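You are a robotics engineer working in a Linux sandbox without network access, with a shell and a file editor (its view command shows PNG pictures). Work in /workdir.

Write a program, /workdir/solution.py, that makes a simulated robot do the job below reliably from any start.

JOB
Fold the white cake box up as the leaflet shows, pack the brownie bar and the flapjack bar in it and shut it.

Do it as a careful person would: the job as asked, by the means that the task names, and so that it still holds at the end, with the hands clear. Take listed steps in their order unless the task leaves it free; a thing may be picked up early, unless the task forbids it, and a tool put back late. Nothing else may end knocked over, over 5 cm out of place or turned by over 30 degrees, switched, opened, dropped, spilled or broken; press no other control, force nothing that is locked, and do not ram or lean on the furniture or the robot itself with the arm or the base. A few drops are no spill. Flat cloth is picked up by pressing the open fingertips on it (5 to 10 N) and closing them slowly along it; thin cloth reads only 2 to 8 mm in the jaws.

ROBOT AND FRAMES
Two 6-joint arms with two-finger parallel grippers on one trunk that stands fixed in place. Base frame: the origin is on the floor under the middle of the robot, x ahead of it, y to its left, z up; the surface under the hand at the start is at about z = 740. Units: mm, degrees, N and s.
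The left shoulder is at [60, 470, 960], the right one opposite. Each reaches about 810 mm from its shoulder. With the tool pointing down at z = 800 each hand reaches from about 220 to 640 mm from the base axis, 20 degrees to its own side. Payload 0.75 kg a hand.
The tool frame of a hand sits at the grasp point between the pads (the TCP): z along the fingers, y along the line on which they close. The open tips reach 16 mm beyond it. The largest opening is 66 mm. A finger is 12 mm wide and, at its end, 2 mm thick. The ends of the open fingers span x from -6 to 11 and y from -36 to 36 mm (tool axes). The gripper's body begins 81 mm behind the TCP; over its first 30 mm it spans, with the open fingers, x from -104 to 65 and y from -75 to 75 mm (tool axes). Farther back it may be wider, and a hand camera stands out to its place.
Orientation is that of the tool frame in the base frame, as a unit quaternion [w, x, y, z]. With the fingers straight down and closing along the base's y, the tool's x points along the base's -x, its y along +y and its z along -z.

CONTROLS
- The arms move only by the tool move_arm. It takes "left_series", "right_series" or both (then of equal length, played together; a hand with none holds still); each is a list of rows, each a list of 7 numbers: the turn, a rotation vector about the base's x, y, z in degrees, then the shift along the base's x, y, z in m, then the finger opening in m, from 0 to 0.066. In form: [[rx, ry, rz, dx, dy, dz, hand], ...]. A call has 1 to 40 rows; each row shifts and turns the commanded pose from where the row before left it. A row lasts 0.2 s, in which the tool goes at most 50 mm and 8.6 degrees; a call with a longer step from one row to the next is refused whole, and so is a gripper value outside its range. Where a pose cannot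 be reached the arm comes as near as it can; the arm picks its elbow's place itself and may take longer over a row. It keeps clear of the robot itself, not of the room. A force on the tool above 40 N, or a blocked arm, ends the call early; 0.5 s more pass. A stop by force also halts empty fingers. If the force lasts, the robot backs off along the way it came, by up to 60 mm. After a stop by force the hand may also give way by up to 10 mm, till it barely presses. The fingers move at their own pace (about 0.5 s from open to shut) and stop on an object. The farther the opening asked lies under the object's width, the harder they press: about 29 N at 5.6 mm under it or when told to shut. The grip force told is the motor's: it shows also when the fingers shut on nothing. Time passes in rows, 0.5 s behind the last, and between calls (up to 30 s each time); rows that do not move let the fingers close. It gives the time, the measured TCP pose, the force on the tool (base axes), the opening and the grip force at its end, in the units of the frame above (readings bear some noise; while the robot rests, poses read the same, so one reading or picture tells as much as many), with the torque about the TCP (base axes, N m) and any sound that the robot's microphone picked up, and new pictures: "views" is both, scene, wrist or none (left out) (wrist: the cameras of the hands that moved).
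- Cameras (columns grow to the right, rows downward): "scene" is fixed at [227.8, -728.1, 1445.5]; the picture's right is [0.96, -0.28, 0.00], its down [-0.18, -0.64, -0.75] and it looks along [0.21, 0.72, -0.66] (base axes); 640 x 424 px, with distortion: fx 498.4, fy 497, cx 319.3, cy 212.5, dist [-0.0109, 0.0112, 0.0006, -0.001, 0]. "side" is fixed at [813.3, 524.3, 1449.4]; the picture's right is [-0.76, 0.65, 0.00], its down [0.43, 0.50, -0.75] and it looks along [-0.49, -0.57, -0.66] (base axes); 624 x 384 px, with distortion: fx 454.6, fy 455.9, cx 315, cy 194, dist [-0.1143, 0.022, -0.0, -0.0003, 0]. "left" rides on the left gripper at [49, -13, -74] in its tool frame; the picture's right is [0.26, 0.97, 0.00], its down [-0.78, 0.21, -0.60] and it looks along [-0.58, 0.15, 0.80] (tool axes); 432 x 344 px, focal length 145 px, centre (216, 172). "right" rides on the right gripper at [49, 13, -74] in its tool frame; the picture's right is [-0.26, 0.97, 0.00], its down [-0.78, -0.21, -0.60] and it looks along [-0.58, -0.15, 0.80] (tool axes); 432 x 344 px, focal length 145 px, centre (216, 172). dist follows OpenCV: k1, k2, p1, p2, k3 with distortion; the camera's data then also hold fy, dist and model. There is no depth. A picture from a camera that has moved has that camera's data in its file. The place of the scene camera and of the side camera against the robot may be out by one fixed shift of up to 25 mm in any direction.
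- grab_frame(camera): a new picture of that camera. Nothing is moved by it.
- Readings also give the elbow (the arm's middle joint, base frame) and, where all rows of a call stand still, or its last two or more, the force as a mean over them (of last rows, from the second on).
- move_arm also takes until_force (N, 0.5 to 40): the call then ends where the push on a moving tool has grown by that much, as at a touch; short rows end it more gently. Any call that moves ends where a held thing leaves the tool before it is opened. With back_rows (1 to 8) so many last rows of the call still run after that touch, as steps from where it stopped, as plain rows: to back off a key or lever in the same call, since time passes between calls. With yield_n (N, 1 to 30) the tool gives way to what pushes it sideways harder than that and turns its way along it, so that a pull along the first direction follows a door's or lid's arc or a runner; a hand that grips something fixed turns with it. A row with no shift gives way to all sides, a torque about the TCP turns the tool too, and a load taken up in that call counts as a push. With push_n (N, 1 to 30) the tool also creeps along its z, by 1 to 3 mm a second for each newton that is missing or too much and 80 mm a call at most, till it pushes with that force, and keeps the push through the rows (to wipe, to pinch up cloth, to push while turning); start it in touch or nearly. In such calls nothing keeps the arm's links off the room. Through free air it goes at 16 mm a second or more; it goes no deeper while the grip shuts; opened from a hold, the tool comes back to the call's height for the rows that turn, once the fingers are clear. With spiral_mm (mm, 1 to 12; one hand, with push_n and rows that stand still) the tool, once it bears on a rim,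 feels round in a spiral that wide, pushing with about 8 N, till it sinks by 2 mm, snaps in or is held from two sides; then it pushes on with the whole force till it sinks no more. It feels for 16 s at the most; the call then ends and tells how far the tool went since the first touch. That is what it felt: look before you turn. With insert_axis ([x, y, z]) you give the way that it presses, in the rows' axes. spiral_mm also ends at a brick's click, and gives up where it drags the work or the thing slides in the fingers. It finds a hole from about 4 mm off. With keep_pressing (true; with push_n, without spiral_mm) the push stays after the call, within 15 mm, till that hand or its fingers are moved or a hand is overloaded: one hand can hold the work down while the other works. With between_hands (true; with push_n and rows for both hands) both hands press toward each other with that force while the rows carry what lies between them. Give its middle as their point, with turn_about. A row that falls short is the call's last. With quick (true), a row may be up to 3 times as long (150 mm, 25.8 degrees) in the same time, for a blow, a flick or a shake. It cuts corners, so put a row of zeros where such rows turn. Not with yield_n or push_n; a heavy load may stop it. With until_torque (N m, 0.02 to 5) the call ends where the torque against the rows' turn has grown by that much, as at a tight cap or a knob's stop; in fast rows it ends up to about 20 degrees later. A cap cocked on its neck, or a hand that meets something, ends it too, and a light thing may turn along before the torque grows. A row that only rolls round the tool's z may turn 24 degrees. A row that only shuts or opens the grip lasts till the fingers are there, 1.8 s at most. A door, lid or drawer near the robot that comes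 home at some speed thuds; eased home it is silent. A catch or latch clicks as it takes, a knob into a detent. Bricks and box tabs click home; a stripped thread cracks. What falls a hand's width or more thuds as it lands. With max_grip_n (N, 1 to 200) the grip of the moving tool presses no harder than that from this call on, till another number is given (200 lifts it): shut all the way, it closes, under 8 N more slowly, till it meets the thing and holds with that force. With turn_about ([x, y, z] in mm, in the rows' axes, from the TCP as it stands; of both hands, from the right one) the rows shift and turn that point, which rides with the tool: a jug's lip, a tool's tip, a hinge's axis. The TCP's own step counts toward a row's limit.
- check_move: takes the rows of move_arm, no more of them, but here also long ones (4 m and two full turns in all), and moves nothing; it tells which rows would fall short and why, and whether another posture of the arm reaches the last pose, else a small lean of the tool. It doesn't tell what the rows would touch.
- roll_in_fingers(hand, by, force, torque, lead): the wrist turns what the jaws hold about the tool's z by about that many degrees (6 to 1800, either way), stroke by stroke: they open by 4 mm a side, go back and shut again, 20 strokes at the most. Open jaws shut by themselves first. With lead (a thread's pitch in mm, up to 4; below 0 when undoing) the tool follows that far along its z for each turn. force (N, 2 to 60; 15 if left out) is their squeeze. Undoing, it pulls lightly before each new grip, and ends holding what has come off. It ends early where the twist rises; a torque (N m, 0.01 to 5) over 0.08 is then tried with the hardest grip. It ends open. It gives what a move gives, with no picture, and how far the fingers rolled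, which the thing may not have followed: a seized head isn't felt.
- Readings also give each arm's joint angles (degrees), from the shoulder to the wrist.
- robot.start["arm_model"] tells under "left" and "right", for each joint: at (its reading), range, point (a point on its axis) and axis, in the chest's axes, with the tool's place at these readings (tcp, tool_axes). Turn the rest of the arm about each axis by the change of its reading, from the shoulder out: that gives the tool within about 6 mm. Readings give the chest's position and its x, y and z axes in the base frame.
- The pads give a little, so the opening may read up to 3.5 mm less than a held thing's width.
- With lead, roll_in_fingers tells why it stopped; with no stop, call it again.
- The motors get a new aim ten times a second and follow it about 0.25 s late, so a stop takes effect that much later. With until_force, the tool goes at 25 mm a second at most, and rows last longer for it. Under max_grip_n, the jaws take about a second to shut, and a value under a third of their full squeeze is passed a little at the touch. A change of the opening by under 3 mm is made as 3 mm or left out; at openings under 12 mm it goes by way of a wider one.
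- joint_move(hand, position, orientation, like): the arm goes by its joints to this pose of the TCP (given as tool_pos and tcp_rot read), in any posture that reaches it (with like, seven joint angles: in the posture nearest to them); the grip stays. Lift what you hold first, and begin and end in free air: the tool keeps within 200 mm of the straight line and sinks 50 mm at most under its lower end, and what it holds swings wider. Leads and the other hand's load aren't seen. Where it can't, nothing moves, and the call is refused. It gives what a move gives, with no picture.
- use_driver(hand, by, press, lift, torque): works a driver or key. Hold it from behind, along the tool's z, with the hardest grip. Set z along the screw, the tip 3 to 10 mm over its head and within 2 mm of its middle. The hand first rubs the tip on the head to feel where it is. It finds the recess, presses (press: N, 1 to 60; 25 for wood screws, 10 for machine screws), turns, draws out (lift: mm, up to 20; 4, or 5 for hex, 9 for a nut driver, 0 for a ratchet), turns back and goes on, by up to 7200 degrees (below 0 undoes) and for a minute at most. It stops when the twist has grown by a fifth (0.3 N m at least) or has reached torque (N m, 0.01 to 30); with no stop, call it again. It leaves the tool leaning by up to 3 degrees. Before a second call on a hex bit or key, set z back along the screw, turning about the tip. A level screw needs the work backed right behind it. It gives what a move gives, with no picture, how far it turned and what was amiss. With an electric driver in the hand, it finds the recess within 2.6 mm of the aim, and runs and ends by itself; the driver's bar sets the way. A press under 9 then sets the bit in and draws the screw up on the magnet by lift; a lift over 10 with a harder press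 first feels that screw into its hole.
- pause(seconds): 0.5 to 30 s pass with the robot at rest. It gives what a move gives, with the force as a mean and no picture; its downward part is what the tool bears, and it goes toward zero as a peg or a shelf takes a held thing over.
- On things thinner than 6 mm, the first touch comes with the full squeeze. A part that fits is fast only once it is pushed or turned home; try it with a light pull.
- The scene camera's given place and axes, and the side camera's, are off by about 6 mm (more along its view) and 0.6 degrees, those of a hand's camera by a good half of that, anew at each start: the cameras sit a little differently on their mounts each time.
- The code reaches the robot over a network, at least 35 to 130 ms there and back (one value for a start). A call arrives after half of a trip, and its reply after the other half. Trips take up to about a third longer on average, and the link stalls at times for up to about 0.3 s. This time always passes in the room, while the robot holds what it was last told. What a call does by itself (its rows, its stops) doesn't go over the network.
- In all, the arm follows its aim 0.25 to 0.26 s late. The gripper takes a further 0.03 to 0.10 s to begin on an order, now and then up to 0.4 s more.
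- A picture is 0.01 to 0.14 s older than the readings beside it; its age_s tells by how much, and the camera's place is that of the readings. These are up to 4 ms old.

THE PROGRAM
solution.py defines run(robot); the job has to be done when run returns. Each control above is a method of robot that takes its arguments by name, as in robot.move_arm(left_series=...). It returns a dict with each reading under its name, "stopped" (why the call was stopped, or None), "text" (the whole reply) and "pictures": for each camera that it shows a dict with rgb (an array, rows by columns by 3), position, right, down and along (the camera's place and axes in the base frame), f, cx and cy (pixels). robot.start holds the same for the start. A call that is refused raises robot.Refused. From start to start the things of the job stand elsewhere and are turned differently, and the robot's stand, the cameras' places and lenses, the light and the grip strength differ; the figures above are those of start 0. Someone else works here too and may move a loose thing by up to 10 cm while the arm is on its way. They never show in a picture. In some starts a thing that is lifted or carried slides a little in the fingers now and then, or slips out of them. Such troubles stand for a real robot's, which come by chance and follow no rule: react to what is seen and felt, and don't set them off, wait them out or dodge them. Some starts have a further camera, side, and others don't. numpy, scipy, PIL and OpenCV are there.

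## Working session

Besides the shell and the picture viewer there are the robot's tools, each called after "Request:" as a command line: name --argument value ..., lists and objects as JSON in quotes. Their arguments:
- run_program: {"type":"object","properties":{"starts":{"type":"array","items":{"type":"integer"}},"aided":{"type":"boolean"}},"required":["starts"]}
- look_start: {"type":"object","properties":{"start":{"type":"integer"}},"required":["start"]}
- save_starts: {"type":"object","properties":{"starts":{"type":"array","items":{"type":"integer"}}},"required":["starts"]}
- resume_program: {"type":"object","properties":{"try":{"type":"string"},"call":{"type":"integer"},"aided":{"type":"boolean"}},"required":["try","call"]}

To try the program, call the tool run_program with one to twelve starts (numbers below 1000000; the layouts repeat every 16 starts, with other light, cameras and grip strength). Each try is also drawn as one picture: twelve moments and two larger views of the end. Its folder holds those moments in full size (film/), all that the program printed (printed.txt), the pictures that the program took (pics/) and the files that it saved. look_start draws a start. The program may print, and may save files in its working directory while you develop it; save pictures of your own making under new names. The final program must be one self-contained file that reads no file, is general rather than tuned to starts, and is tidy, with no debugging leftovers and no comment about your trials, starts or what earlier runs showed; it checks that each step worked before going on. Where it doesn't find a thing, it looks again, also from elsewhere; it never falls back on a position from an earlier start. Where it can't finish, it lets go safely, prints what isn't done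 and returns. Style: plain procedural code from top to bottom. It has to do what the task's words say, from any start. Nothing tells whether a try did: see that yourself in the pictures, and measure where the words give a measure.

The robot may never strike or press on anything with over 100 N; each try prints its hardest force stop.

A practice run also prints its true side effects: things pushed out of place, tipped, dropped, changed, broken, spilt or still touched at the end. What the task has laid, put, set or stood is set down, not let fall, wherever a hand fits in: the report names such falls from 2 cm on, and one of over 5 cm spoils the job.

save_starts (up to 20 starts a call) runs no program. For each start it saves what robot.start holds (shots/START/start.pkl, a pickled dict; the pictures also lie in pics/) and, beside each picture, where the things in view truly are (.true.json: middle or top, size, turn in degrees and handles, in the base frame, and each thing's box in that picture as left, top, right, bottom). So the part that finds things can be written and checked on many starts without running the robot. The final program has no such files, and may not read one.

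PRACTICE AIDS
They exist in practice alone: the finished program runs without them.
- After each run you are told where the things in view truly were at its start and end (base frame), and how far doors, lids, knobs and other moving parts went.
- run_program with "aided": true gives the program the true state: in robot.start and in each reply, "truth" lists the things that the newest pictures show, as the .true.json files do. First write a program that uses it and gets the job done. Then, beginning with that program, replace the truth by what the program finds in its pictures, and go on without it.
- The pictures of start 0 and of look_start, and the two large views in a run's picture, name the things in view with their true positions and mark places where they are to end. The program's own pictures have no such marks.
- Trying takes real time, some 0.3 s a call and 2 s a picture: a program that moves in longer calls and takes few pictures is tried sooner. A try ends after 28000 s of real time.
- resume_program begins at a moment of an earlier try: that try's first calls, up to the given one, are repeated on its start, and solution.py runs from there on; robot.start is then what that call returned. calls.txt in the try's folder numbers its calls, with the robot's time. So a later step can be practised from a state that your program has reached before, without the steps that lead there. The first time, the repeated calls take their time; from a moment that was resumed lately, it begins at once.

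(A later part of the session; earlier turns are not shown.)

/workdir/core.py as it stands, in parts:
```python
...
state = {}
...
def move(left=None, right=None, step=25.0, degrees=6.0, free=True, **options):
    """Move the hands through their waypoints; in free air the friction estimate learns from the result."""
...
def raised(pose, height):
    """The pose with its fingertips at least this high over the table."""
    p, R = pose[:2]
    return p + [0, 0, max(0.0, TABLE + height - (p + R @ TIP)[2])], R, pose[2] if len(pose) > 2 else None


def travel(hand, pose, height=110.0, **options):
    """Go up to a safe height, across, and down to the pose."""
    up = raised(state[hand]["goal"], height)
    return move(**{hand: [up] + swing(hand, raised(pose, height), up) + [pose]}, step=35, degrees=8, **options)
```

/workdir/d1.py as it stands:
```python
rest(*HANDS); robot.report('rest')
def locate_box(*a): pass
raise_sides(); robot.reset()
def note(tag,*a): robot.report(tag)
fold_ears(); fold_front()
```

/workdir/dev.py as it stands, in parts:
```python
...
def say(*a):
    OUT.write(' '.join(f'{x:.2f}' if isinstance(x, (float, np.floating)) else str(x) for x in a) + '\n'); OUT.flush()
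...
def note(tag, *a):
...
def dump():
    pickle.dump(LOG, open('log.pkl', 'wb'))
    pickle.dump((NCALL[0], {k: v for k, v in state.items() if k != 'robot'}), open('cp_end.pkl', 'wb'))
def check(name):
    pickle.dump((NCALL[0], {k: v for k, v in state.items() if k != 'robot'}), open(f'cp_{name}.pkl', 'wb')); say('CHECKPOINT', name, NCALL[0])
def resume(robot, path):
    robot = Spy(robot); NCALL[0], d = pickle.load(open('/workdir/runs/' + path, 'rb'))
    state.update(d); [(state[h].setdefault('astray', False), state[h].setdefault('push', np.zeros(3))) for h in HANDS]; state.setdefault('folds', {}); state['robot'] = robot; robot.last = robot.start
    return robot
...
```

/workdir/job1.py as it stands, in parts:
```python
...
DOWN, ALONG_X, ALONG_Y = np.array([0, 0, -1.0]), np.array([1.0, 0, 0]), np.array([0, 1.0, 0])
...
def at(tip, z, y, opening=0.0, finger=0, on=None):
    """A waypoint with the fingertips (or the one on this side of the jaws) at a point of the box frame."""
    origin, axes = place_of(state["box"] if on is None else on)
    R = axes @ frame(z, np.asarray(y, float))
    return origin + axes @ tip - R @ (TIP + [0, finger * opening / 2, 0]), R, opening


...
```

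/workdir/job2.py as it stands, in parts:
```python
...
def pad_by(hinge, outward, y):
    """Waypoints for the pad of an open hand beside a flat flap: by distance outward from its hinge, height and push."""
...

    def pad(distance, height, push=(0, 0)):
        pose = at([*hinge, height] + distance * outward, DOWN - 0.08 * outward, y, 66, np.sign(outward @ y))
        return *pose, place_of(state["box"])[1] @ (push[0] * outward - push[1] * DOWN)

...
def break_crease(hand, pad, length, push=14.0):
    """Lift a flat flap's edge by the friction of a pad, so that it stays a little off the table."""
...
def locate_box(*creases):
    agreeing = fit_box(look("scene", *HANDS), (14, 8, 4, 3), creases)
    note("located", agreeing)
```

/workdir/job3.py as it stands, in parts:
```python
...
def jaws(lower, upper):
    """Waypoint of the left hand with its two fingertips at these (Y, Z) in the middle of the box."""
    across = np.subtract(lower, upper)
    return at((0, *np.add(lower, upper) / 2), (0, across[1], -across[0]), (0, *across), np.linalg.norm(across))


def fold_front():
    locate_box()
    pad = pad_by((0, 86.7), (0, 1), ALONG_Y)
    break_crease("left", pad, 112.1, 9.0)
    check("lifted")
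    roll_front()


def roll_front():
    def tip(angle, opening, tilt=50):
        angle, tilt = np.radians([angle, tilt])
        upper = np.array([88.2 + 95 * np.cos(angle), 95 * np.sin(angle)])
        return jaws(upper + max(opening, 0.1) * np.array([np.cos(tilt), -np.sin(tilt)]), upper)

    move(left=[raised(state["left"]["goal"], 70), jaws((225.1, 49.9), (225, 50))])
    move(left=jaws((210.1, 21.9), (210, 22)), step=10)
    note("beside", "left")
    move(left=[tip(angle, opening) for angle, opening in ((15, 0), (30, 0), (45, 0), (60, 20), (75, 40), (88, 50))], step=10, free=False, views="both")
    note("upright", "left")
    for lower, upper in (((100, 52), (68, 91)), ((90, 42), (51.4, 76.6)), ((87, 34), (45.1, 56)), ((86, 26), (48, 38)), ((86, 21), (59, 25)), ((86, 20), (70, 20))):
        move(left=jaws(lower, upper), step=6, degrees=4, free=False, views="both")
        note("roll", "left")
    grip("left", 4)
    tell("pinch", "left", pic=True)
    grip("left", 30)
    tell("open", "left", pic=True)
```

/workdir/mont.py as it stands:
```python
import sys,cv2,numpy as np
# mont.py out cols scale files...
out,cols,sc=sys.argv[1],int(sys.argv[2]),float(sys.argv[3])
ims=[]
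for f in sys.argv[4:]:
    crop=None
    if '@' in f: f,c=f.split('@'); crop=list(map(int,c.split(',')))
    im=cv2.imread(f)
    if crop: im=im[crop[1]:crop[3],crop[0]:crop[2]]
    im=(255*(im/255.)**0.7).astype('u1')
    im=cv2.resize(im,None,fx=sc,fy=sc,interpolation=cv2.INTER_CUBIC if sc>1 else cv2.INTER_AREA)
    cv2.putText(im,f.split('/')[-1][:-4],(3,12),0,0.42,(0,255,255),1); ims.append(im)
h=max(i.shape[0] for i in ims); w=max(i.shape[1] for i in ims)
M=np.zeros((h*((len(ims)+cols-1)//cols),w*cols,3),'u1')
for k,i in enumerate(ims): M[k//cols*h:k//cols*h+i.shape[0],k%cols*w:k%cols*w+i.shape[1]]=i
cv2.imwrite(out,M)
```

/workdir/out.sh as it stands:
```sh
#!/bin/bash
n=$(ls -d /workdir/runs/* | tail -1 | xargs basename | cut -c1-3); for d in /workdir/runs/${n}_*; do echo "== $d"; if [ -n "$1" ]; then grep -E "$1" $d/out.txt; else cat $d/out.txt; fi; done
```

Request:
resume_program --try "016_start13" --call 115 --aided true

```text
start 13: the program ran to its end; ended at 376 s after 59 calls; force stops 0; side effects: cake box is still touched; picture: runs/021_start13/film.png
truly, at the start (base frame, mm): white cake box middle [364.0, -102.0, 742.0], turned 156.0 degrees; brownie bar middle [355.0, 180.0, 749.0], turned 138.0 degrees; white cake box inside top [363.0, -104.0, 743.0], turned 156.0 degrees; flapjack bar middle [493.0, 163.0, 749.0], turned 89.0 degrees; white cake box back wall middle [318.0, -206.0, 742.0], turned to -0.0 degrees (shut 90.0, open 0.0); white cake box right side middle [264.0, -59.0, 742.0], turned to 0.0 degrees (shut 90.0, open 0.0); white cake box right back ear middle [220.0, -162.0, 742.0], turned to 0.0 degrees (shut 90.0, open 0.0); white cake box left side middle [463.0, -146.0, 742.0], turned to -0.0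 degrees (shut 90.0, open 0.0); white cake box front wall middle [409.0, 2.0, 742.0], turned to -0.0 degrees (shut 90.0, open 0.0); white cake box left back ear middle [418.0, -249.0, 742.0], turned to 0.0 degrees (shut 90.0, open 0.0); white cake box right front ear middle [310.0, 44.0, 742.0], turned to -0.0 degrees (shut 90.0, open 0.0); white cake box wall top middle [421.0, 29.0, 742.0], turned to 0.0 degrees (shut 90.0, open 0.0); white cake box lid middle [275.0, -305.0, 741.0], turned to 0.0 degrees (shut 90.0, open 0.0); white cake box left front ear middle [508.0, -42.0, 742.0], turned to 0.0 degrees (shut 90.0, open 0.0); white cake box right lid wing middle [184.0, -269.0, 742.0], turned to 0.0 degrees (shut 90.0, open 0.0); white cake box inner wall middle [433.0, 56.0, 742.0], turned to 0.0 degrees (shut 90.0, open 0.0)
truly, at the end (base frame, mm): white cake box middle [387.0, -41.0, 741.0], turned 176.0 degrees; brownie bar middle [475.0, 296.0, 749.0], turned 83.0 degrees; white cake box inside top [386.0, -43.0, 743.0], turned 176.0 degrees; flapjack bar middle [328.0, 290.0, 749.0], turned 90.0 degrees; white cake box front wall middle [395.0, 72.0, 742.0], turned to 0.9 degrees (shut 90.0, open 0.0); white cake box left front ear middle [460.0, 38.0, 779.0], turned to 87.1 degrees (shut 90.0, open 0.0); white cake box right front ear middle [327.0, 48.0, 778.0], turned to 87.3 degrees (shut 90.0, open 0.0); white cake box back wall middle [378.0, -154.0, 742.0], turned to 0.0 degrees (shut 90.0, open 0.0); white cake box wall top middle [397.0, 102.0, 742.0], turned to -0.4 degrees (shut 90.0, open 0.0); white cake box right back ear middle [314.0, -119.0, 778.0], turned to 89.7 degrees (shut 90.0, open 0.0); white cake box left back ear middle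 [448.0, -130.0, 779.0], turned to 88.3 degrees (shut 90.0, open 0.0); white cake box inner wall middle [400.0, 131.0, 742.0], turned to -0.2 degrees (shut 90.0, open 0.0); white cake box right side middle [294.0, -34.0, 766.0], turned to 64.7 degrees (shut 90.0, open 0.0); white cake box left side middle [480.0, -48.0, 765.0], turned to 62.6 degrees (shut 90.0, open 0.0); white cake box lid middle [370.0, -262.0, 742.0], turned to -0.0 degrees (shut 90.0, open 0.0); white cake box left lid wing middle [467.0, -273.0, 742.0], turned to 0.1 degrees (shut 90.0, open 0.0)
truly, parts that move: white cake box back wall turns from 90 (shut) to 0 (open) degrees: -0 at the start, -0 to -0 on the way, 0 at the end; white cake box right side turns from 90 (shut) to 0 (open) degrees: 0 at the start, 0 to 76.6 on the way, 64.7 at the end; white cake box right back ear turns from 90 (shut) to 0 (open) degrees: 0 at the start, -0.5 to 169.8 on the way, 89.7 at the end; white cake box left side turns from 90 (shut) to 0 (open) degrees: -0 at the start, -0 to 76.9 on the way, 62.6 at the end; white cake box front wall turns from 90 (shut) to 0 (open) degrees: -0 at the start, -0 to 0.9 on the way, 0.9 at the end; white cake box left back ear turns from 90 (shut) to 0 (open) degrees: 0 at the start, 0 to 171.9 on the way, 88.3 at the end; white cake box right front ear turns from 90 (shut) to 0 (open) degrees: -0 at the start, -0.5 to 169.5 on the way, 87.3 at the end; white cake box wall top turns from 90 (shut) to 0 (open) degrees: 0 at the start, -0.4 to 0 on the way, -0.4 at the end
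```

```bash
cd /workdir && ./out.sh
```

```text
== /workdir/runs/021_start13
#119 located [155   1  39] [389.  -42.5  -3.9] RS=68 LS=68 | true dbox [-2.   1.5 -0.1] RS=70 LS=67
#120 beside R tip=[ 113.1 -132.9   17.2] miss=[1.1 2.3 2.2] F=[-13.  -6.   5.] w=0 
#122 pinched R tip=[ 87.8 -48.5  20.7] miss=[ 1.8 -1.3  0.7] F=[-10.  -9.   6.] w=14 dbox [-1.   1.5 -0.1] RS=70 LS=74 LBE=172
#127 located [115   3   9] [389.3 -42.4  -3.9] RS=70 LS=68 LBE=88 | true dbox [-1.3  1.4 -0.1] RS=70 LS=64 LBE=88
#128 beside R tip=[-111.9 -135.    16. ] miss=[0.1 0.2 1. ] F=[-6. -7.  6.] w=0 
#130 pinched R tip=[-85.4 -45.3  22.2] miss=[0.6 1.9 2.2] F=[-4. -8.  7.] w=14 dbox [-1.3  2.4 -0.1] RS=76 LS=64 RBE=170 LBE=88
#135 touch R tip=[  0.7 -33.4   5.7] miss=[0.7 1.6 3.7] F=[-9. -9. 10.] w=0 
#136 press R tip=[  0.9 -33.5   5.3] miss=[0. 0. 0.] F=[11.  9. 26.] w=0 
#142 located [226  36   3] [389.2 -42.1  -3.9] RS=70 LS=66 RBE=88 LBE=88 | true dbox [-1.2  2.1 -0.1] RS=66 LS=64 RBE=90 LBE=88
#143 beside L tip=[113.  133.7  15.8] miss=[ 1.  -1.5  0.8] F=[-13.   7.   5.] w=0 
#145 pinched L tip=[84.9 47.  22.4] miss=[-1.1 -0.2  2.4] F=[-14.  11.   6.] w=14 dbox [-2.2  1.1 -0.1] RS=66 LS=77 LFE=169 RBE=90 LBE=88
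#150 located [236  29   3] [389.  -42.8  -4.2] RS=66 LS=66 LFE=88 RBE=88 LBE=88 | true dbox [-2.   1.8  0.2] RS=66 LS=63 LFE=87 RBE=90 LBE=88
#151 beside L tip=[-112.8  135.    14.7] miss=[-0.8 -0.2 -0.3] F=[-4.  7.  6.] w=0 
#153 pinched L tip=[-85.6  46.9  21.8] miss=[ 0.4 -0.3  1.8] F=[-7.  8.  7.] w=14 dbox [-2.   1.8  0.2] RS=77 LS=63 RFE=170 LFE=87 RBE=90 LBE=88
CHECKPOINT ears 154
#157 located [180  33   3] [388.3 -42.7  -4.2] RS=66 LS=66 RFE=88 LFE=88 RBE=88 LBE=88 | true dbox [-1.3  1.7  0.2] RS=65 LS=63 RFE=87 LFE=87 RBE=90 LBE=88
#159 in L tip=[ -1.3 165.7   2.1] miss=[-1.3  0.8  0.5] F=[-8. 15. 12.] w=66 
#160 arc L tip=[ -6.7 136.6  68. ] miss=[-6.7 -9.1  1.1] F=[-1.  2. -7.] w=66 dbox [-1.3  1.7  0.2] RS=65 LS=63 RFE=87 LFE=87 RBE=90 LBE=88 FW=1
#161 off L tip=[  0.8 174.2  74.2] miss=[0.8 0.3 0.3] F=[10. -9. -5.] w=66 dbox [-1.3  1.7  0.2] RS=65 LS=63 RFE=87 LFE=87 RBE=90 LBE=88 FW=1
CHECKPOINT lifted 161
#163 beside L tip=[ -1.6 210.4  20.7] miss=[-1.6  0.3 -1.3] F=[-7.  3.  6.] w=0 
#164 upright L tip=[ -1.3 108.7  75. ] miss=[-1.3  1.1 -0.8] F=[-9.  7.  5.] w=50 dbox [-1.3  1.7  0.2] RS=65 LS=63 RFE=87 LFE=87 RBE=90 LBE=88 FW=1
#165 roll L tip=[-0.3 84.  71.5] miss=[-0.3 -0.   0. ] F=[-8.  7.  6.] w=50 dbox [-1.3  1.7  0.2] RS=65 LS=63 RFE=87 LFE=87 RBE=90 LBE=88 FW=1
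#166 roll L tip=[ 0.9 71.5 59.1] miss=[ 0.9  0.8 -0.2] F=[-10.   7.   4.] w=53 dbox [-1.3  1.7  0.2] RS=65 LS=63 RFE=87 LFE=87 RBE=90 LBE=88 FW=1
#167 roll L tip=[-2.3 66.8 45.3] miss=[-2.3  0.7  0.3] F=[-12.  11.   3.] w=47 dbox [-1.3  1.7  0.2] RS=65 LS=63 RFE=87 LFE=87 RBE=90 LBE=88 FW=1
#168 roll L tip=[-1.9 68.8 32.8] miss=[-1.9  1.8  0.8] F=[-11.  12.   3.] w=40 dbox [-1.3  1.7  0.2] RS=65 LS=63 RFE=87 LFE=87 RBE=90 LBE=88 FW=1
#169 roll L tip=[-0.3 73.3 24. ] miss=[-0.3  0.8  1. ] F=[-12.  14.   2.] w=27 dbox [-1.3  1.7  0.2] RS=65 LS=63 RFE=87 LFE=87 RBE=90 LBE=88 FW=1
#170 roll L tip=[-0.5 79.4 21.1] miss=[-0.5  1.4  1.1] F=[-12.  15.   3.] w=16 dbox [-1.3  1.7  0.2] RS=65 LS=63 RFE=87 LFE=87 RBE=90 LBE=88 FW=1
#172 pinch L tip=[-0.9 79.2 21.1] miss=[-0.9  1.2  1.1] F=[-9. 13.  2.] w=4 dbox [-1.3  1.7  0.2] RS=65 LS=63 RFE=87 LFE=87 RBE=90 LBE=88 FW=1
#174 open L tip=[-0.8 79.1 21.2] miss=[-0.8  1.1  1.2] F=[-3.  2. -0.] w=30 dbox [-1.3  1.7  0.2] RS=65 LS=63 RFE=87 LFE=87 RBE=90 LBE=88 FW=1
CHECKPOINT front 174
```

```bash
cd /workdir && cat > exp/e17.py <<'E'
def run(robot):
    robot=resume(robot,'021_start13/cp_ears.pkl')
    try:
        locate_box()
        pad = pad_by((0, 86.7), (0, 1), ALONG_Y); hand='left'; length=112.1; push=14
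        travel(hand, pad(length + 6, 14), 75)
        move(**{hand: [pad(length + 6, -1), pad(length + 6, -1, (0, -7)), pad(length - 1, -1, (-9, -7))]}, step=5, free=False,views='both'); note('in',hand)
        for a in np.radians([0,1.5,3,6,12,20,35]):
            move(left=pad(length * np.cos(a), length * np.sin(a), (-push * np.cos(a) - 2 * np.sin(a), 2 * np.cos(a) - push * np.sin(a))),step=10,free=False,views='both'); note('arc %.0f'%np.degrees(a),hand)
    except Failed as e: say('FAILED',e)
    finally: dump()
E
./mk.sh core.py vis.py job1.py job2.py job3.py dev.py exp/e17.py
```

```text
(no output)
```

Request:
resume_program --try "021_start13" --call 154 --aided true

```text
start 13: the program ran to its end; ended at 360 s after 12 calls; force stops 0; side effects: cake box is still touched; picture: runs/022_start13/film.png
truly, at the start (base frame, mm): white cake box middle [364.0, -102.0, 742.0], turned 156.0 degrees; brownie bar middle [355.0, 180.0, 749.0], turned 138.0 degrees; white cake box inside top [363.0, -104.0, 743.0], turned 156.0 degrees; flapjack bar middle [493.0, 163.0, 749.0], turned 89.0 degrees; white cake box back wall middle [318.0, -206.0, 742.0], turned to -0.0 degrees (shut 90.0, open 0.0); white cake box right side middle [264.0, -59.0, 742.0], turned to 0.0 degrees (shut 90.0, open 0.0); white cake box right back ear middle [220.0, -162.0, 742.0], turned to 0.0 degrees (shut 90.0, open 0.0); white cake box left side middle [463.0, -146.0, 742.0], turned to -0.0 degrees (shut 90.0, open 0.0); white cake box front wall middle [409.0, 2.0, 742.0], turned to -0.0 degrees (shut 90.0, open 0.0); white cake box left back ear middle [418.0, -249.0, 742.0], turned to 0.0 degrees (shut 90.0, open 0.0); white cake box right front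 ear middle [310.0, 44.0, 742.0], turned to -0.0 degrees (shut 90.0, open 0.0); white cake box wall top middle [421.0, 29.0, 742.0], turned to 0.0 degrees (shut 90.0, open 0.0); white cake box lid middle [275.0, -305.0, 741.0], turned to 0.0 degrees (shut 90.0, open 0.0); white cake box left front ear middle [508.0, -42.0, 742.0], turned to 0.0 degrees (shut 90.0, open 0.0); white cake box right lid wing middle [184.0, -269.0, 742.0], turned to 0.0 degrees (shut 90.0, open 0.0); white cake box inner wall middle [433.0, 56.0, 742.0], turned to 0.0 degrees (shut 90.0, open 0.0)
truly, at the end (base frame, mm): white cake box middle [387.0, -42.0, 741.0], turned 176.0 degrees; brownie bar middle [475.0, 296.0, 749.0], turned 83.0 degrees; white cake box inside top [387.0, -43.0, 743.0], turned 176.0 degrees; flapjack bar middle [328.0, 290.0, 749.0], turned 90.0 degrees; white cake box back wall middle [378.0, -155.0, 741.0], turned to 0.0 degrees (shut 90.0, open 0.0); white cake box right back ear middle [315.0, -120.0, 778.0], turned to 89.7 degrees (shut 90.0, open 0.0); white cake box wall top middle [398.0, 101.0, 742.0], turned to -0.1 degrees (shut 90.0, open 0.0); white cake box left back ear middle [448.0, -131.0, 779.0], turned to 88.3 degrees (shut 90.0, open 0.0); white cake box front wall middle [396.0, 71.0, 742.0], turned to 1.0 degrees (shut 90.0, open 0.0); white cake box inner wall middle [400.0, 130.0, 743.0], turned to 0.1 degrees (shut 90.0, open 0.0); white cake box right front ear middle [327.0, 48.0, 778.0], turned to 87.3 degrees (shut 90.0, open 0.0); white cake box left front ear middle [461.0, 38.0, 779.0], turned to 87.1 degrees (shut 90.0, open 0.0); white cake box right side middle [294.0, -35.0, 766.0], turned to 64.7 degrees (shut 90.0,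 open 0.0); white cake box left side middle [480.0, -49.0, 765.0], turned to 62.6 degrees (shut 90.0, open 0.0); white cake box lid middle [370.0, -262.0, 742.0], turned to -0.0 degrees (shut 90.0, open 0.0); white cake box left lid wing middle [467.0, -273.0, 742.0], turned to 0.1 degrees (shut 90.0, open 0.0)
truly, parts that move: white cake box back wall turns from 90 (shut) to 0 (open) degrees: -0 at the start, -0 to -0 on the way, 0 at the end; white cake box right side turns from 90 (shut) to 0 (open) degrees: 0 at the start, 0 to 76.6 on the way, 64.7 at the end; white cake box right back ear turns from 90 (shut) to 0 (open) degrees: 0 at the start, -0.5 to 169.8 on the way, 89.7 at the end; white cake box left side turns from 90 (shut) to 0 (open) degrees: -0 at the start, -0 to 76.9 on the way, 62.6 at the end; white cake box front wall turns from 90 (shut) to 0 (open) degrees: -0 at the start, -0 to 9.9 on the way, 1 at the end; white cake box left back ear turns from 90 (shut) to 0 (open) degrees: 0 at the start, 0 to 171.9 on the way, 88.3 at the end; white cake box right front ear turns from 90 (shut) to 0 (open) degrees: -0 at the start, -0.5 to 169.5 on the way, 87.3 at the end; white cake box wall top turns from 90 (shut) to 0 (open) degrees: 0 at the start, -0.1 to 13.4 on the way, -0.1 at the end
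```

```bash
cd /workdir && ./out.sh | sed 's/RS=.*LBE=88//'; F=($(ls runs/022_start13/pics/*left.png)); python3 mont.py v/a.png 3 1.6 ${F[2]}@140,100,400,260 ${F[3]}@140,100,400,260 ${F[4]}@140,100,400,260
```

```text
== /workdir/runs/022_start13
#157 located [175  33   3] [388.3 -42.7  -4.2] 
#159 in L tip=[ -0.8 166.9   2. ] miss=[-0.8  2.   0.4] F=[-6. 15. 11.] w=66 dbox [-1.3  1.7  0.2] 
#160 arc 0 L tip=[ -1.3 164.2   2.3] miss=[-1.3 -1.7 -0.3] F=[ 1.  7. -7.] w=66 dbox [-1.3  1.7  0.2] 
#161 arc 2 L tip=[ -1.  164.3   3.4] miss=[-1.  -1.6 -2.1] F=[ 4.  5. -8.] w=66 dbox [-1.3  1.7  0.2] 
#162 arc 3 L tip=[ -0.5 163.7  10.6] miss=[-0.5 -2.1  2.1] F=[ 5.  6. -9.] w=66 dbox [-1.3  1.7  0.2]  FW=3 WT=2 IW=1
#163 arc 6 L tip=[ -0.6 163.   16.2] miss=[-0.6 -2.3  1.9] F=[ 6.  3. -8.] w=66 dbox [-1.3  0.7  0.2]  FW=4 WT=4 IW=3
#164 arc 12 L tip=[ -0.5 159.3  29.6] miss=[-0.5 -4.2  3.7] F=[ 1. 11. -5.] w=66 dbox [-1.3  0.7  0.2]  FW=4 WT=10 IW=10
#165 arc 20 L tip=[ -0.7 153.7  44.6] miss=[-0.7 -5.4  3.6] F=[ 1.  9. -6.] w=66 dbox [-1.3  0.7  0.2]  FW=10 WT=13 IW=12
#166 arc 35 L tip=[-10.2 133.7  64.3] miss=[-10.2 -12.   -2.6] F=[-1.  1. -7.] w=66 dbox [-1.3  0.7  0.2]  FW=1
```

View /workdir/v/a.png

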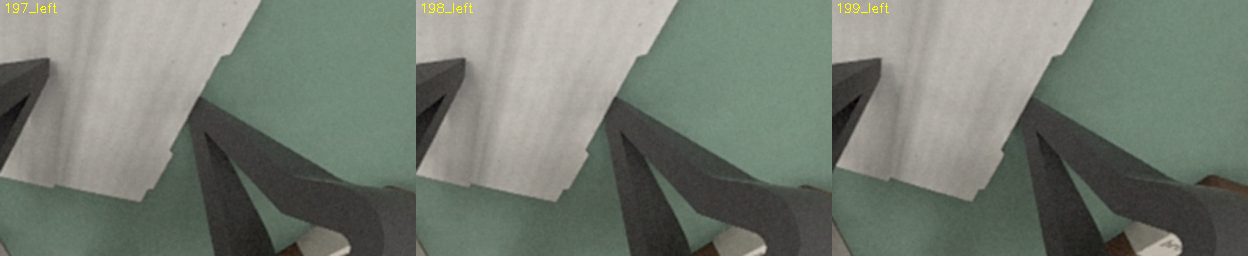

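```bash
cd /workdir && python3 - <<'E'
s=open('job2.py').read()
s=s.replace('''    def pad(distance, height, push=(0, 0)):
        pose = at([*hinge, height] + distance * outward, DOWN - 0.08 * outward, y, 66, np.sign(outward @ y))''','''    def pad(distance, height, push=(0, 0), tilt=4.5):
        pose = at([*hinge, height] + distance * outward, DOWN - np.tan(np.radians(tilt)) * outward, y, 66, np.sign(outward @ y))''')
open('job2.py','w').write(s)
s=open('job3.py').read()
a=s.index('def fold_front'); b=s.index('def roll_front')
s=s[:a]+'''def scoop(hand, pad, length):
    """Lift a flat flap's edge by the friction of a pad, then tilt the finger into a ramp and slide it under."""
    travel(hand, pad(length + 6, 14), 75)
    move(**{hand: [pad(length + 6, -1), pad(length + 6, -1, (0, -7)), pad(length - 1, -1, (-9, -7))]}, step=5, free=False)
    note("in", hand)
    move(**{hand: [pad(length, 0, (-14, 2)), pad(length, 8, (-14, 1), 12), pad(length - 1, 12, (-14, 0), 28),
                   pad(length - 6, 12, (-10, 0), 45), pad(length - 20, 12, tilt=45)]}, step=10, degrees=5, free=False, views="both")
    note("under", hand)


def fold_front():
    locate_box()
    pad = pad_by((0, 86.7), (0, 1), ALONG_Y)
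    scoop("left", pad, 112.1)
    move(left=[pad(85 * np.cos(a), 85 * np.sin(a), tilt=45) for a in np.radians([20, 35, 50, 65])], step=10, free=False, views="both")
    note("up", "left")
    move(left=[pad(85 * np.cos(a), 85 * np.sin(a), tilt=45) for a in np.radians([80])], step=10, free=False, views="both")
    note("up", "left")
    move(left=[pad(55, 70, tilt=45), pad(100, 80, tilt=45), pad(125, 80, tilt=45)], step=15, views="both")
    note("free", "left")
    check("lifted")
    roll_front()


'''+s[b:]
s=s.replace('''    move(left=[raised(state["left"]["goal"], 70), jaws((225.1, 49.9), (225, 50))])
    move(left=jaws((210.1, 21.9), (210, 22)), step=10)
''','''    move(left=[jaws((205.1, 59.9), (205, 60)), jaws((190.1, 34.9), (190, 35))], step=15)
''').replace("((15, 0), (30, 0), (45, 0),","((30, 0), (45, 0),")
open('job3.py','w').write(s)
E
cat > exp/e17.py <<'E'
def run(robot):
    robot=resume(robot,'021_start13/cp_ears.pkl')
    try:
        fold_front(); check('front')
    except Failed as e: say('FAILED',e)
    finally: dump()
E
python3 dr.py core.py vis.py job1.py job2.py job3.py d1.py | cut -c1-12,28-120 | tail -12; ./mk.sh core.py vis.py job1.py job2.py job3.py dev.py exp/e17.py
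```

```text
under         t=122 hands 114 plate 131 leaf 96 table 53 extra 999 q3>89 |q4|<81 q5>33 |q6|<42
up            t=126 hands 107 plate 134 leaf 99 table 59 extra 999 q3>103 |q4|<79 q5>38 |q6|<35
up            t=127 hands 87 plate 149 leaf 136 table 120 extra 999 q3>99 |q4|<66 q5>37 |q6|<13
free          t=130 hands 99 plate 145 leaf 130 table 111 extra 999 q3>101 |q4|<69 q5>37 |q6|<26
beside        t=132 hands 222 plate 134 leaf 96 table 52 extra 999 q3>115 |q4|<80 q5>40 |q6|<42
upright       t=135 hands 122 plate 135 leaf 96 table 53 extra 999 q3>106 |q4|<86 q5>39 |q6|<45
roll          t=136 hands 99 plate 137 leaf 111 table 77 extra 999 q3>103 |q4|<83 q5>38 |q6|<32
roll          t=138 hands 83 plate 137 leaf 112 table 79 extra 999 q3>97 |q4|<79 q5>34 |q6|<26
roll          t=140 hands 73 plate 137 leaf 115 table 87 extra 999 q3>87 |q4|<56 q5>34 |q6|<23
roll          t=141 hands 66 plate 137 leaf 116 table 99 extra 999 q3>78 |q4|<26 q5>40 |q6|<38
roll          t=142 hands 48 plate 136 leaf 115 table 101 extra 999 q3>71 |q4|<13 q5>49 |q6|<47
roll          t=144 hands 34 plate 137 leaf 115 table 101 extra 999 q3>63 |q4|<4 q5>59 |q6|<52
```

Request:
resume_program --try "021_start13" --call 154 --aided true

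```text
start 13: the program ran to its end; ended at 380 s after 21 calls; force stops 0; side effects: cake box is still touched; picture: runs/023_start13/film.png
truly, at the start (base frame, mm): white cake box middle [364.0, -102.0, 742.0], turned 156.0 degrees; brownie bar middle [355.0, 180.0, 749.0], turned 138.0 degrees; white cake box inside top [363.0, -104.0, 743.0], turned 156.0 degrees; flapjack bar middle [493.0, 163.0, 749.0], turned 89.0 degrees; white cake box back wall middle [318.0, -206.0, 742.0], turned to -0.0 degrees (shut 90.0, open 0.0); white cake box right side middle [264.0, -59.0, 742.0], turned to 0.0 degrees (shut 90.0, open 0.0); white cake box right back ear middle [220.0, -162.0, 742.0], turned to 0.0 degrees (shut 90.0, open 0.0); white cake box left side middle [463.0, -146.0, 742.0], turned to -0.0 degrees (shut 90.0, open 0.0); white cake box front wall middle [409.0, 2.0, 742.0], turned to -0.0 degrees (shut 90.0, open 0.0); white cake box left back ear middle [418.0, -249.0, 742.0], turned to 0.0 degrees (shut 90.0, open 0.0); white cake box right front ear middle [310.0, 44.0, 742.0], turned to -0.0 degrees (shut 90.0, open 0.0); white cake box wall top middle [421.0, 29.0, 742.0], turned to 0.0 degrees (shut 90.0, open 0.0); white cake box lid middle [275.0, -305.0, 741.0], turned to 0.0 degrees (shut 90.0, open 0.0); white cake box left front ear middle [508.0, -42.0, 742.0], turned to 0.0 degrees (shut 90.0, open 0.0); white cake box right lid wing middle [184.0, -269.0, 742.0], turned to 0.0 degrees (shut 90.0, open 0.0); white cake box inner wall middle [433.0, 56.0, 742.0], turned to 0.0 degrees (shut 90.0, open 0.0)
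truly, at the end (base frame, mm): white cake box middle [388.0, -43.0, 741.0], turned 175.0 degrees; brownie bar middle [475.0, 296.0, 749.0], turned 83.0 degrees; white cake box inside top [388.0, -45.0, 743.0], turned 175.0 degrees; flapjack bar middle [328.0, 290.0, 749.0], turned 90.0 degrees; white cake box front wall middle [398.0, 70.0, 742.0], turned to 0.7 degrees (shut 90.0, open 0.0); white cake box right front ear middle [330.0, 47.0, 778.0], turned to 87.2 degrees (shut 90.0, open 0.0); white cake box left front ear middle [463.0, 35.0, 779.0], turned to 87.0 degrees (shut 90.0, open 0.0); white cake box back wall middle [378.0, -156.0, 742.0], turned to 0.0 degrees (shut 90.0, open 0.0); white cake box wall top middle [401.0, 99.0, 742.0], turned to -1.2 degrees (shut 90.0, open 0.0); white cake box right back ear middle [314.0, -120.0, 778.0], turned to 89.7 degrees (shut 90.0, open 0.0); white cake box left back ear middle [448.0, -133.0, 779.0], turned to 88.3 degrees (shut 90.0, open 0.0); white cake box inner wall middle [404.0, 127.0, 752.0], turned to 23.8 degrees (shut 90.0, open 0.0); white cake box right side middle [296.0, -35.0, 766.0], turned to 64.7 degrees (shut 90.0, open 0.0); white cake box left side middle [481.0, -52.0, 765.0], turned to 62.6 degrees (shut 90.0, open 0.0); white cake box lid middle [368.0, -264.0, 742.0], turned to -0.0 degrees (shut 90.0, open 0.0); white cake box left lid wing middle [465.0, -276.0, 742.0], turned to 0.1 degrees (shut 90.0, open 0.0)
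truly, parts that move: white cake box back wall turns from 90 (shut) to 0 (open) degrees: -0 at the start, -0 to -0 on the way, 0 at the end; white cake box right side turns from 90 (shut) to 0 (open) degrees: 0 at the start, 0 to 64.7 on the way, 64.7 at the end; white cake box right back ear turns from 90 (shut) to 0 (open) degrees: 0 at the start, 0 to 89.8 on the way, 89.7 at the end; white cake box left side turns from 90 (shut) to 0 (open) degrees: -0 at the start, -0 to 62.6 on the way, 62.6 at the end; white cake box front wall turns from 90 (shut) to 0 (open) degrees: -0 at the start, -0 to 0.7 on the way, 0.7 at the end; white cake box left back ear turns from 90 (shut) to 0 (open) degrees: 0 at the start, 0 to 88.4 on the way, 88.3 at the end; white cake box right front ear turns from 90 (shut) to 0 (open) degrees: -0 at the start, -0 to 87.4 on the way, 87.2 at the end; white cake box wall top turns from 90 (shut) to 0 (open) degrees: 0 at the start, -1.2 to 1.9 on the way, -1.2 at the end
```

```bash
cd /workdir && ./out.sh | sed 's/RBE=[0-9]* LBE=[0-9]*//'
```

```text
== /workdir/runs/023_start13
#157 located [177  33   3] [388.3 -42.7  -4.2] RS=66 LS=66 RFE=88 LFE=88  | true dbox [-1.3  1.7  0.2] RS=65 LS=63 RFE=87 LFE=87 RBE=90 LBE=88
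#159 in L tip=[ -1.4 164.7   1.8] miss=[-1.4 -0.2  0.2] F=[-9. 15.  9.] w=66 
#160 under L tip=[  2.3 172.1  26.1] miss=[ 2.3 16.6 -9.3] F=[-14.  24.   6.] w=66 dbox [-1.3  0.7 -0.8] RS=65 LS=63 RFE=87 LFE=87  WT=2 IW=2
#161 up L tip=[-3.  99.1 98.7] miss=[-3.  -0.2 -1.7] F=[ 0.  2. -7.] w=66 dbox [-0.3 -0.3 -0.8] RS=65 LS=63 RFE=87 LFE=87  FW=1 WT=-1 IW=24
#162 up L tip=[ -2.7  77.8 105.9] miss=[-2.7 -0.3 -1.1] F=[-10.   9.   2.] w=66 dbox [-0.3 -0.3 -0.8] RS=65 LS=63 RFE=87 LFE=87  FW=1 WT=-1 IW=24
#163 free L tip=[ -3.1 187.8 101.8] miss=[-3.1 -0.6 -1.5] F=[11. -7. -8.] w=66 dbox [-0.3 -0.3 -0.8] RS=65 LS=63 RFE=87 LFE=87  FW=1 WT=-1 IW=24
CHECKPOINT lifted 163
#164 beside L tip=[ -1.1 189.6  34.2] miss=[-1.1 -0.5 -0.7] F=[-8.  5.  6.] w=0 
#165 upright L tip=[ -0.3 108.9  75. ] miss=[-0.3  1.3 -0.8] F=[-9.  7.  4.] w=50 dbox [-0.3 -0.3 -0.8] RS=65 LS=63 RFE=87 LFE=87  FW=1 WT=-1 IW=24
#166 roll L tip=[-0.4 84.4 71.5] miss=[-0.4  0.4  0. ] F=[-9.  7.  4.] w=50 dbox [-0.3 -0.3 -0.8] RS=65 LS=63 RFE=87 LFE=87  FW=1 WT=-1 IW=24
#167 roll L tip=[ 0.2 71.8 59.6] miss=[0.2 1.1 0.3] F=[-9.  8.  4.] w=53 dbox [-0.3 -0.3 -0.8] RS=65 LS=63 RFE=87 LFE=87  FW=1 WT=-1 IW=24
#168 roll L tip=[-2.7 67.  44.8] miss=[-2.7  1.  -0.2] F=[-10.  10.   4.] w=47 dbox [-0.3 -0.3 -0.8] RS=65 LS=63 RFE=87 LFE=87  FW=1 WT=-1 IW=24
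#169 roll L tip=[-1.7 68.5 32.3] miss=[-1.7  1.5  0.3] F=[-11.  12.   3.] w=40 dbox [-0.3 -0.3 -0.8] RS=65 LS=63 RFE=87 LFE=87  FW=1 WT=-1 IW=24
#170 roll L tip=[-1.7 74.1 23.6] miss=[-1.7  1.6  0.6] F=[-12.  13.   2.] w=27 dbox [-0.3 -0.3 -0.8] RS=65 LS=63 RFE=87 LFE=87  FW=1 WT=-1 IW=24
#171 roll L tip=[-1.6 79.5 20.8] miss=[-1.6  1.5  0.8] F=[-12.  15.   2.] w=16 dbox [-0.3 -0.3 -0.8] RS=65 LS=63 RFE=87 LFE=87  FW=1 WT=-1 IW=24
#173 pinch L tip=[-1.3 79.1 20.1] miss=[-1.3  1.1  0.1] F=[-8. 11.  1.] w=4 dbox [-0.3 -0.3 -0.8] RS=65 LS=63 RFE=87 LFE=87  FW=1 WT=-1 IW=24
#175 open L tip=[-1.1 79.  20.2] miss=[-1.1  1.   0.2] F=[-3.  2. -0.] w=30 dbox [-0.3 -0.3 -0.8] RS=65 LS=63 RFE=87 LFE=87  FW=1 WT=-1 IW=24
CHECKPOINT front 175
```

```bash
cd /workdir && python3 - <<'E'
s=open('job3.py').read()
a=s.index('def scoop'); b=s.index('    for lower, upper in')
s=s[:a]+'''def fold_front():
    locate_box()
    pad = pad_by((0, 146.3), (0, 1), ALONG_Y)
    break_crease("left", pad, 52.5)
    length = 52.5
    move(left=[pad(length + 8, 2), pad(length - 2, 2)], step=8, free=False)
    move(left=[pad((length - 12) * np.cos(a), 2 + (length - 12) * np.sin(a)) for a in np.radians([10, 25, 45, 65])], step=6, free=False, views="both")
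    note("up", "left")
    move(left=[pad(55, 35), pad(70, 50)], step=15, views="both")
    note("free", "left")
    check("lifted")
    roll_front()


def roll_front():
    def tip(angle, opening, tilt=50):
        angle, tilt = np.radians([angle, tilt])
        upper = np.array([86.7 + 86 * np.cos(angle), 1.5 + 86 * np.sin(angle)])
        return jaws(upper + max(opening, 0.1) * np.array([np.cos(tilt), -np.sin(tilt)]), upper)

    move(left=[jaws((215.1, 39.9), (215, 40)), jaws((205.1, 17.9), (205, 18))], step=15)
    note("beside", "left")
    move(left=[tip(angle, opening) for angle, opening in ((10, 0), (25, 0), (40, 0))], step=10, free=False, views="both")
    note("half", "left")
    move(left=[tip(angle, opening) for angle, opening in ((55, 15), (70, 30), (85, 45))], step=10, free=False, views="both")
    note("upright", "left")
'''+s[b:].replace("((100, 52), (68, 91))","((103, 48), (70, 86))")
open('job3.py','w').write(s)
E
python3 dr.py core.py vis.py job1.py job2.py job3.py d1.py | cut -c1-12,28-120 | tail -12 | head -6; ./mk.sh core.py vis.py job1.py job2.py job3.py dev.py exp/e17.py
```

```text
off           t=122 hands 124 plate 137 leaf 125 table 115 extra 999 q3>90 |q4|<5 q5>50 |q6|<42
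up            t=127 hands 96 plate 135 leaf 105 table 84 extra 999 q3>82 |q4|<5 q5>46 |q6|<45
free          t=129 hands 108 plate 140 leaf 125 table 117 extra 999 q3>85 |q4|<4 q5>51 |q6|<44
beside        t=132 hands 170 plate 134 leaf 86 table 35 extra 999 q3>98 |q4|<82 q5>35 |q6|<47
half          t=134 hands 188 plate 134 leaf 79 table 23 extra 999 q3>112 |q4|<90 q5>41 |q6|<51
upright       t=136 hands 125 plate 136 leaf 106 table 68 extra 999 q3>106 |q4|<84 q5>39 |q6|<40
```

Request:
resume_program --try "021_start13" --call 154 --aided true

```text
start 13: the program ran to its end; ended at 381 s after 23 calls; force stops 0; side effects: cake box is still touched; picture: runs/024_start13/film.png
truly, at the start (base frame, mm): white cake box middle [364.0, -102.0, 742.0], turned 156.0 degrees; brownie bar middle [355.0, 180.0, 749.0], turned 138.0 degrees; white cake box inside top [363.0, -104.0, 743.0], turned 156.0 degrees; flapjack bar middle [493.0, 163.0, 749.0], turned 89.0 degrees; white cake box back wall middle [318.0, -206.0, 742.0], turned to -0.0 degrees (shut 90.0, open 0.0); white cake box right side middle [264.0, -59.0, 742.0], turned to 0.0 degrees (shut 90.0, open 0.0); white cake box right back ear middle [220.0, -162.0, 742.0], turned to 0.0 degrees (shut 90.0, open 0.0); white cake box left side middle [463.0, -146.0, 742.0], turned to -0.0 degrees (shut 90.0, open 0.0); white cake box front wall middle [409.0, 2.0, 742.0], turned to -0.0 degrees (shut 90.0, open 0.0); white cake box left back ear middle [418.0, -249.0, 742.0], turned to 0.0 degrees (shut 90.0, open 0.0); white cake box right front ear middle [310.0, 44.0, 742.0], turned to -0.0 degrees (shut 90.0, open 0.0); white cake box wall top middle [421.0, 29.0, 742.0],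 turned to 0.0 degrees (shut 90.0, open 0.0); white cake box lid middle [275.0, -305.0, 741.0], turned to 0.0 degrees (shut 90.0, open 0.0); white cake box left front ear middle [508.0, -42.0, 742.0], turned to 0.0 degrees (shut 90.0, open 0.0); white cake box right lid wing middle [184.0, -269.0, 742.0], turned to 0.0 degrees (shut 90.0, open 0.0); white cake box inner wall middle [433.0, 56.0, 742.0], turned to 0.0 degrees (shut 90.0, open 0.0)
truly, at the end (base frame, mm): white cake box middle [387.0, -41.0, 741.0], turned 176.0 degrees; brownie bar middle [475.0, 296.0, 749.0], turned 83.0 degrees; white cake box inside top [386.0, -43.0, 743.0], turned 176.0 degrees; flapjack bar middle [328.0, 290.0, 749.0], turned 90.0 degrees; white cake box front wall middle [395.0, 72.0, 742.0], turned to 0.1 degrees (shut 90.0, open 0.0); white cake box left front ear middle [460.0, 38.0, 779.0], turned to 87.1 degrees (shut 90.0, open 0.0); white cake box back wall middle [378.0, -154.0, 741.0], turned to 0.0 degrees (shut 90.0, open 0.0); white cake box right front ear middle [327.0, 48.0, 778.0], turned to 87.3 degrees (shut 90.0, open 0.0); white cake box wall top middle [397.0, 102.0, 742.0], turned to -0.1 degrees (shut 90.0, open 0.0); white cake box right back ear middle [314.0, -119.0, 778.0], turned to 89.7 degrees (shut 90.0, open 0.0); white cake box left back ear middle [448.0, -130.0, 779.0], turned to 88.3 degrees (shut 90.0, open 0.0); white cake box inner wall middle [399.0, 131.0, 742.0], turned to -0.0 degrees (shut 90.0, open 0.0); white cake box right side middle [294.0, -34.0, 766.0], turned to 64.7 degrees (shut 90.0, open 0.0); white cake box left side middle [480.0, -48.0, 765.0], turned to 62.6 degrees (shut 90.0, open 0.0); white cake box lid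 middle [370.0, -262.0, 741.0], turned to -0.0 degrees (shut 90.0, open 0.0); white cake box left lid wing middle [467.0, -273.0, 742.0], turned to 0.1 degrees (shut 90.0, open 0.0)
truly, parts that move: white cake box back wall turns from 90 (shut) to 0 (open) degrees: -0 at the start, -0 to -0 on the way, 0 at the end; white cake box right side turns from 90 (shut) to 0 (open) degrees: 0 at the start, 0 to 64.7 on the way, 64.7 at the end; white cake box right back ear turns from 90 (shut) to 0 (open) degrees: 0 at the start, 0 to 89.8 on the way, 89.7 at the end; white cake box left side turns from 90 (shut) to 0 (open) degrees: -0 at the start, -0 to 62.6 on the way, 62.6 at the end; white cake box front wall turns from 90 (shut) to 0 (open) degrees: -0 at the start, -0 to 3.4 on the way, 0.1 at the end; white cake box left back ear turns from 90 (shut) to 0 (open) degrees: 0 at the start, 0 to 88.4 on the way, 88.3 at the end; white cake box right front ear turns from 90 (shut) to 0 (open) degrees: -0 at the start, -0 to 87.4 on the way, 87.3 at the end; white cake box wall top turns from 90 (shut) to 0 (open) degrees: 0 at the start, -0.1 to 12.3 on the way, -0.1 at the end
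```

```bash
cd /workdir && ./out.sh | sed 's/RBE=[0-9]* LBE=[0-9]*//'
```

```text
== /workdir/runs/024_start13
#157 located [177  33   3] [388.3 -42.7  -4.2] RS=66 LS=66 RFE=88 LFE=88  | true dbox [-1.3  1.7  0.2] RS=65 LS=63 RFE=87 LFE=87 RBE=90 LBE=88
#159 in L tip=[ -1.  166.7   1.9] miss=[-1.   1.8  0.3] F=[-8. 15. 11.] w=66 
#160 arc L tip=[ -1.1 158.5  30.7] miss=[-1.1  2.1 -2. ] F=[-1. 13. -6.] w=66 dbox [-1.3  1.7  0.2] RS=65 LS=63 RFE=87 LFE=87  FW=3 WT=12 IW=12
#161 off L tip=[  0.5 173.8  38.3] miss=[ 0.5 -0.2  0.3] F=[ 12. -11.  -6.] w=66 dbox [-1.3  1.7  0.2] RS=65 LS=63 RFE=87 LFE=87 
#163 up L tip=[ -2.1 131.2  41.7] miss=[-2.1  0.7  0.4] F=[-11.  12.   2.] w=66 dbox [-1.3  1.7  0.2] RS=65 LS=63 RFE=87 LFE=87 
#164 free L tip=[ -2.  184.8  52.6] miss=[-2.   1.4  0.1] F=[ 11. -10.  -6.] w=66 dbox [-1.3  1.7  0.2] RS=65 LS=63 RFE=87 LFE=87 
CHECKPOINT lifted 164
#165 beside L tip=[ -0.3 205.1  15.6] miss=[-0.3  0.  -2.3] F=[-7.  4.  5.] w=0 
#166 half L tip=[ -2.  153.8  55.1] miss=[-2.   1.2 -1.6] F=[-0.  1. -9.] w=0 dbox [-1.3  1.7  0.2] RS=65 LS=63 RFE=87 LFE=87 
#167 upright L tip=[ -1.3 110.   70.7] miss=[-1.3  1.4  0.7] F=[-8.  7.  5.] w=45 dbox [-1.3  1.7  0.2] RS=65 LS=63 RFE=87 LFE=87 
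#168 roll L tip=[-1.4 88.4 67.2] miss=[-1.4  1.9  0.2] F=[-10.   8.   4.] w=50 dbox [-1.3  1.7  0.2] RS=65 LS=63 RFE=87 LFE=87 
#169 roll L tip=[-0.2 72.  60. ] miss=[-0.2  1.3  0.7] F=[-9.  8.  4.] w=53 dbox [-1.3  1.7  0.2] RS=65 LS=63 RFE=87 LFE=87 
#170 roll L tip=[-1.3 67.3 45.9] miss=[-1.3  1.2  0.9] F=[-11.  11.   3.] w=47 dbox [-1.3  1.7  0.2] RS=65 LS=63 RFE=87 LFE=87 
#171 roll L tip=[-0.3 68.6 33.6] miss=[-0.3  1.6  1.6] F=[-12.  12.   3.] w=40 dbox [-1.3  1.7  0.2] RS=65 LS=63 RFE=87 LFE=87 
#172 roll L tip=[-0.3 73.6 24.4] miss=[-0.3  1.1  1.4] F=[-13.  14.   2.] w=27 dbox [-1.3  1.7  0.2] RS=65 LS=63 RFE=87 LFE=87 
#173 roll L tip=[ 0.9 80.2 22.2] miss=[0.9 2.2 2.2] F=[-13.  16.   4.] w=16 dbox [-1.3  1.7  0.2] RS=65 LS=63 RFE=87 LFE=87 
#175 pinch L tip=[ 0.8 79.9 22.2] miss=[0.8 1.9 2.2] F=[-9. 12.  3.] w=4 dbox [-1.3  1.7  0.2] RS=65 LS=63 RFE=87 LFE=87 
#177 open L tip=[ 0.9 79.7 22.3] miss=[0.9 1.7 2.3] F=[-3.  5. -1.] w=30 dbox [-1.3  1.7  0.2] RS=65 LS=63 RFE=87 LFE=87 
CHECKPOINT front 177
```

```bash
cd /workdir && python3 - <<'E'
s=open('job3.py').read()
a=s.index('def fold_front'); b=s.index('def roll_front')
s=s[:a]+'''def scoop(hand, pad, length, push=14.0):
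    """Lift a flat flap's edge by the friction of a pad, then tilt the finger into a ramp and slide it under."""
    def edge(angle, tilt, inward=0.0, push=push, lift=2.0):
        c, s = np.cos(np.radians(angle)), np.sin(np.radians(angle))
        return pad((length - inward) * c, (length - inward) * s, (-push * c - lift * s, lift * c - push * s), tilt)

    travel(hand, pad(length + 6, 14), 75)
    move(**{hand: [pad(length + 6, -1), pad(length + 6, -1, (0, -7)), pad(length - 1, -1, (-9, -7))]}, step=5, free=False)
    note("in", hand)
    move(**{hand: [edge(0, 4.5), edge(8, 4.5), edge(16, 10), edge(24, 20), edge(26, 45)]}, step=10, degrees=5, free=False, views="both")
    note("tilted", hand)
    move(**{hand: edge(30, 45, 12, 0)}, step=5, free=False, views="both")
    note("under", hand)


def fold_front():
    locate_box()
    scoop("left", pad_by((0, 146.3), (0, 1), ALONG_Y), 52.5)
    pad = pad_by((0, 86.7), (0, 1), ALONG_Y)
    move(left=[pad(r * np.cos(np.radians(a)), r * np.sin(np.radians(a)), tilt=45) for r, a in ((93, 25), (90, 40))], step=10, free=False, views="both")
    note("up", "left")
    move(left=[pad(r * np.cos(np.radians(a)), r * np.sin(np.radians(a)), tilt=45) for r, a in ((88, 55), (88, 70), (88, 85), (88, 98))], step=10, free=False, views="both")
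    note("up", "left")
    move(left=[pad(40, 85, tilt=45), pad(90, 90, tilt=45), pad(125, 90, tilt=45)], step=15, views="both")
    note("free", "left")
    check("lifted")
    roll_front()


'''+s[b:]
s=s.replace("[jaws((215.1, 39.9), (215, 40)), jaws((205.1, 17.9), (205, 18))]","[jaws((205.1, 69.9), (205, 70)), jaws((180.1, 39.9), (180, 40))]").replace("((10, 0), (25, 0), (40, 0))","((25, 0), (40, 0))")
open('job3.py','w').write(s)
E
python3 dr.py core.py vis.py job1.py job2.py job3.py d1.py | cut -c1-12,28-120 | tail -14 | head -6; ./mk.sh core.py vis.py job1.py job2.py job3.py dev.py exp/e17.py
```

```text
tilted        t=122 hands 114 plate 131 leaf 106 table 64 extra 999 q3>89 |q4|<79 q5>34 |q6|<42
under         t=124 hands 165 plate 132 leaf 102 table 63 extra 999 q3>111 |q4|<79 q5>38 |q6|<36
up            t=126 hands 138 plate 136 leaf 105 table 69 extra 999 q3>108 |q4|<78 q5>38 |q6|<34
up            t=129 hands 62 plate 143 leaf 126 table 103 extra 999 q3>94 |q4|<71 q5>36 |q6|<22
free          t=132 hands 74 plate 151 leaf 139 table 126 extra 999 q3>96 |q4|<67 q5>37 |q6|<24
beside        t=134 hands 215 plate 135 leaf 99 table 57 extra 999 q3>114 |q4|<79 q5>39 |q6|<39
```

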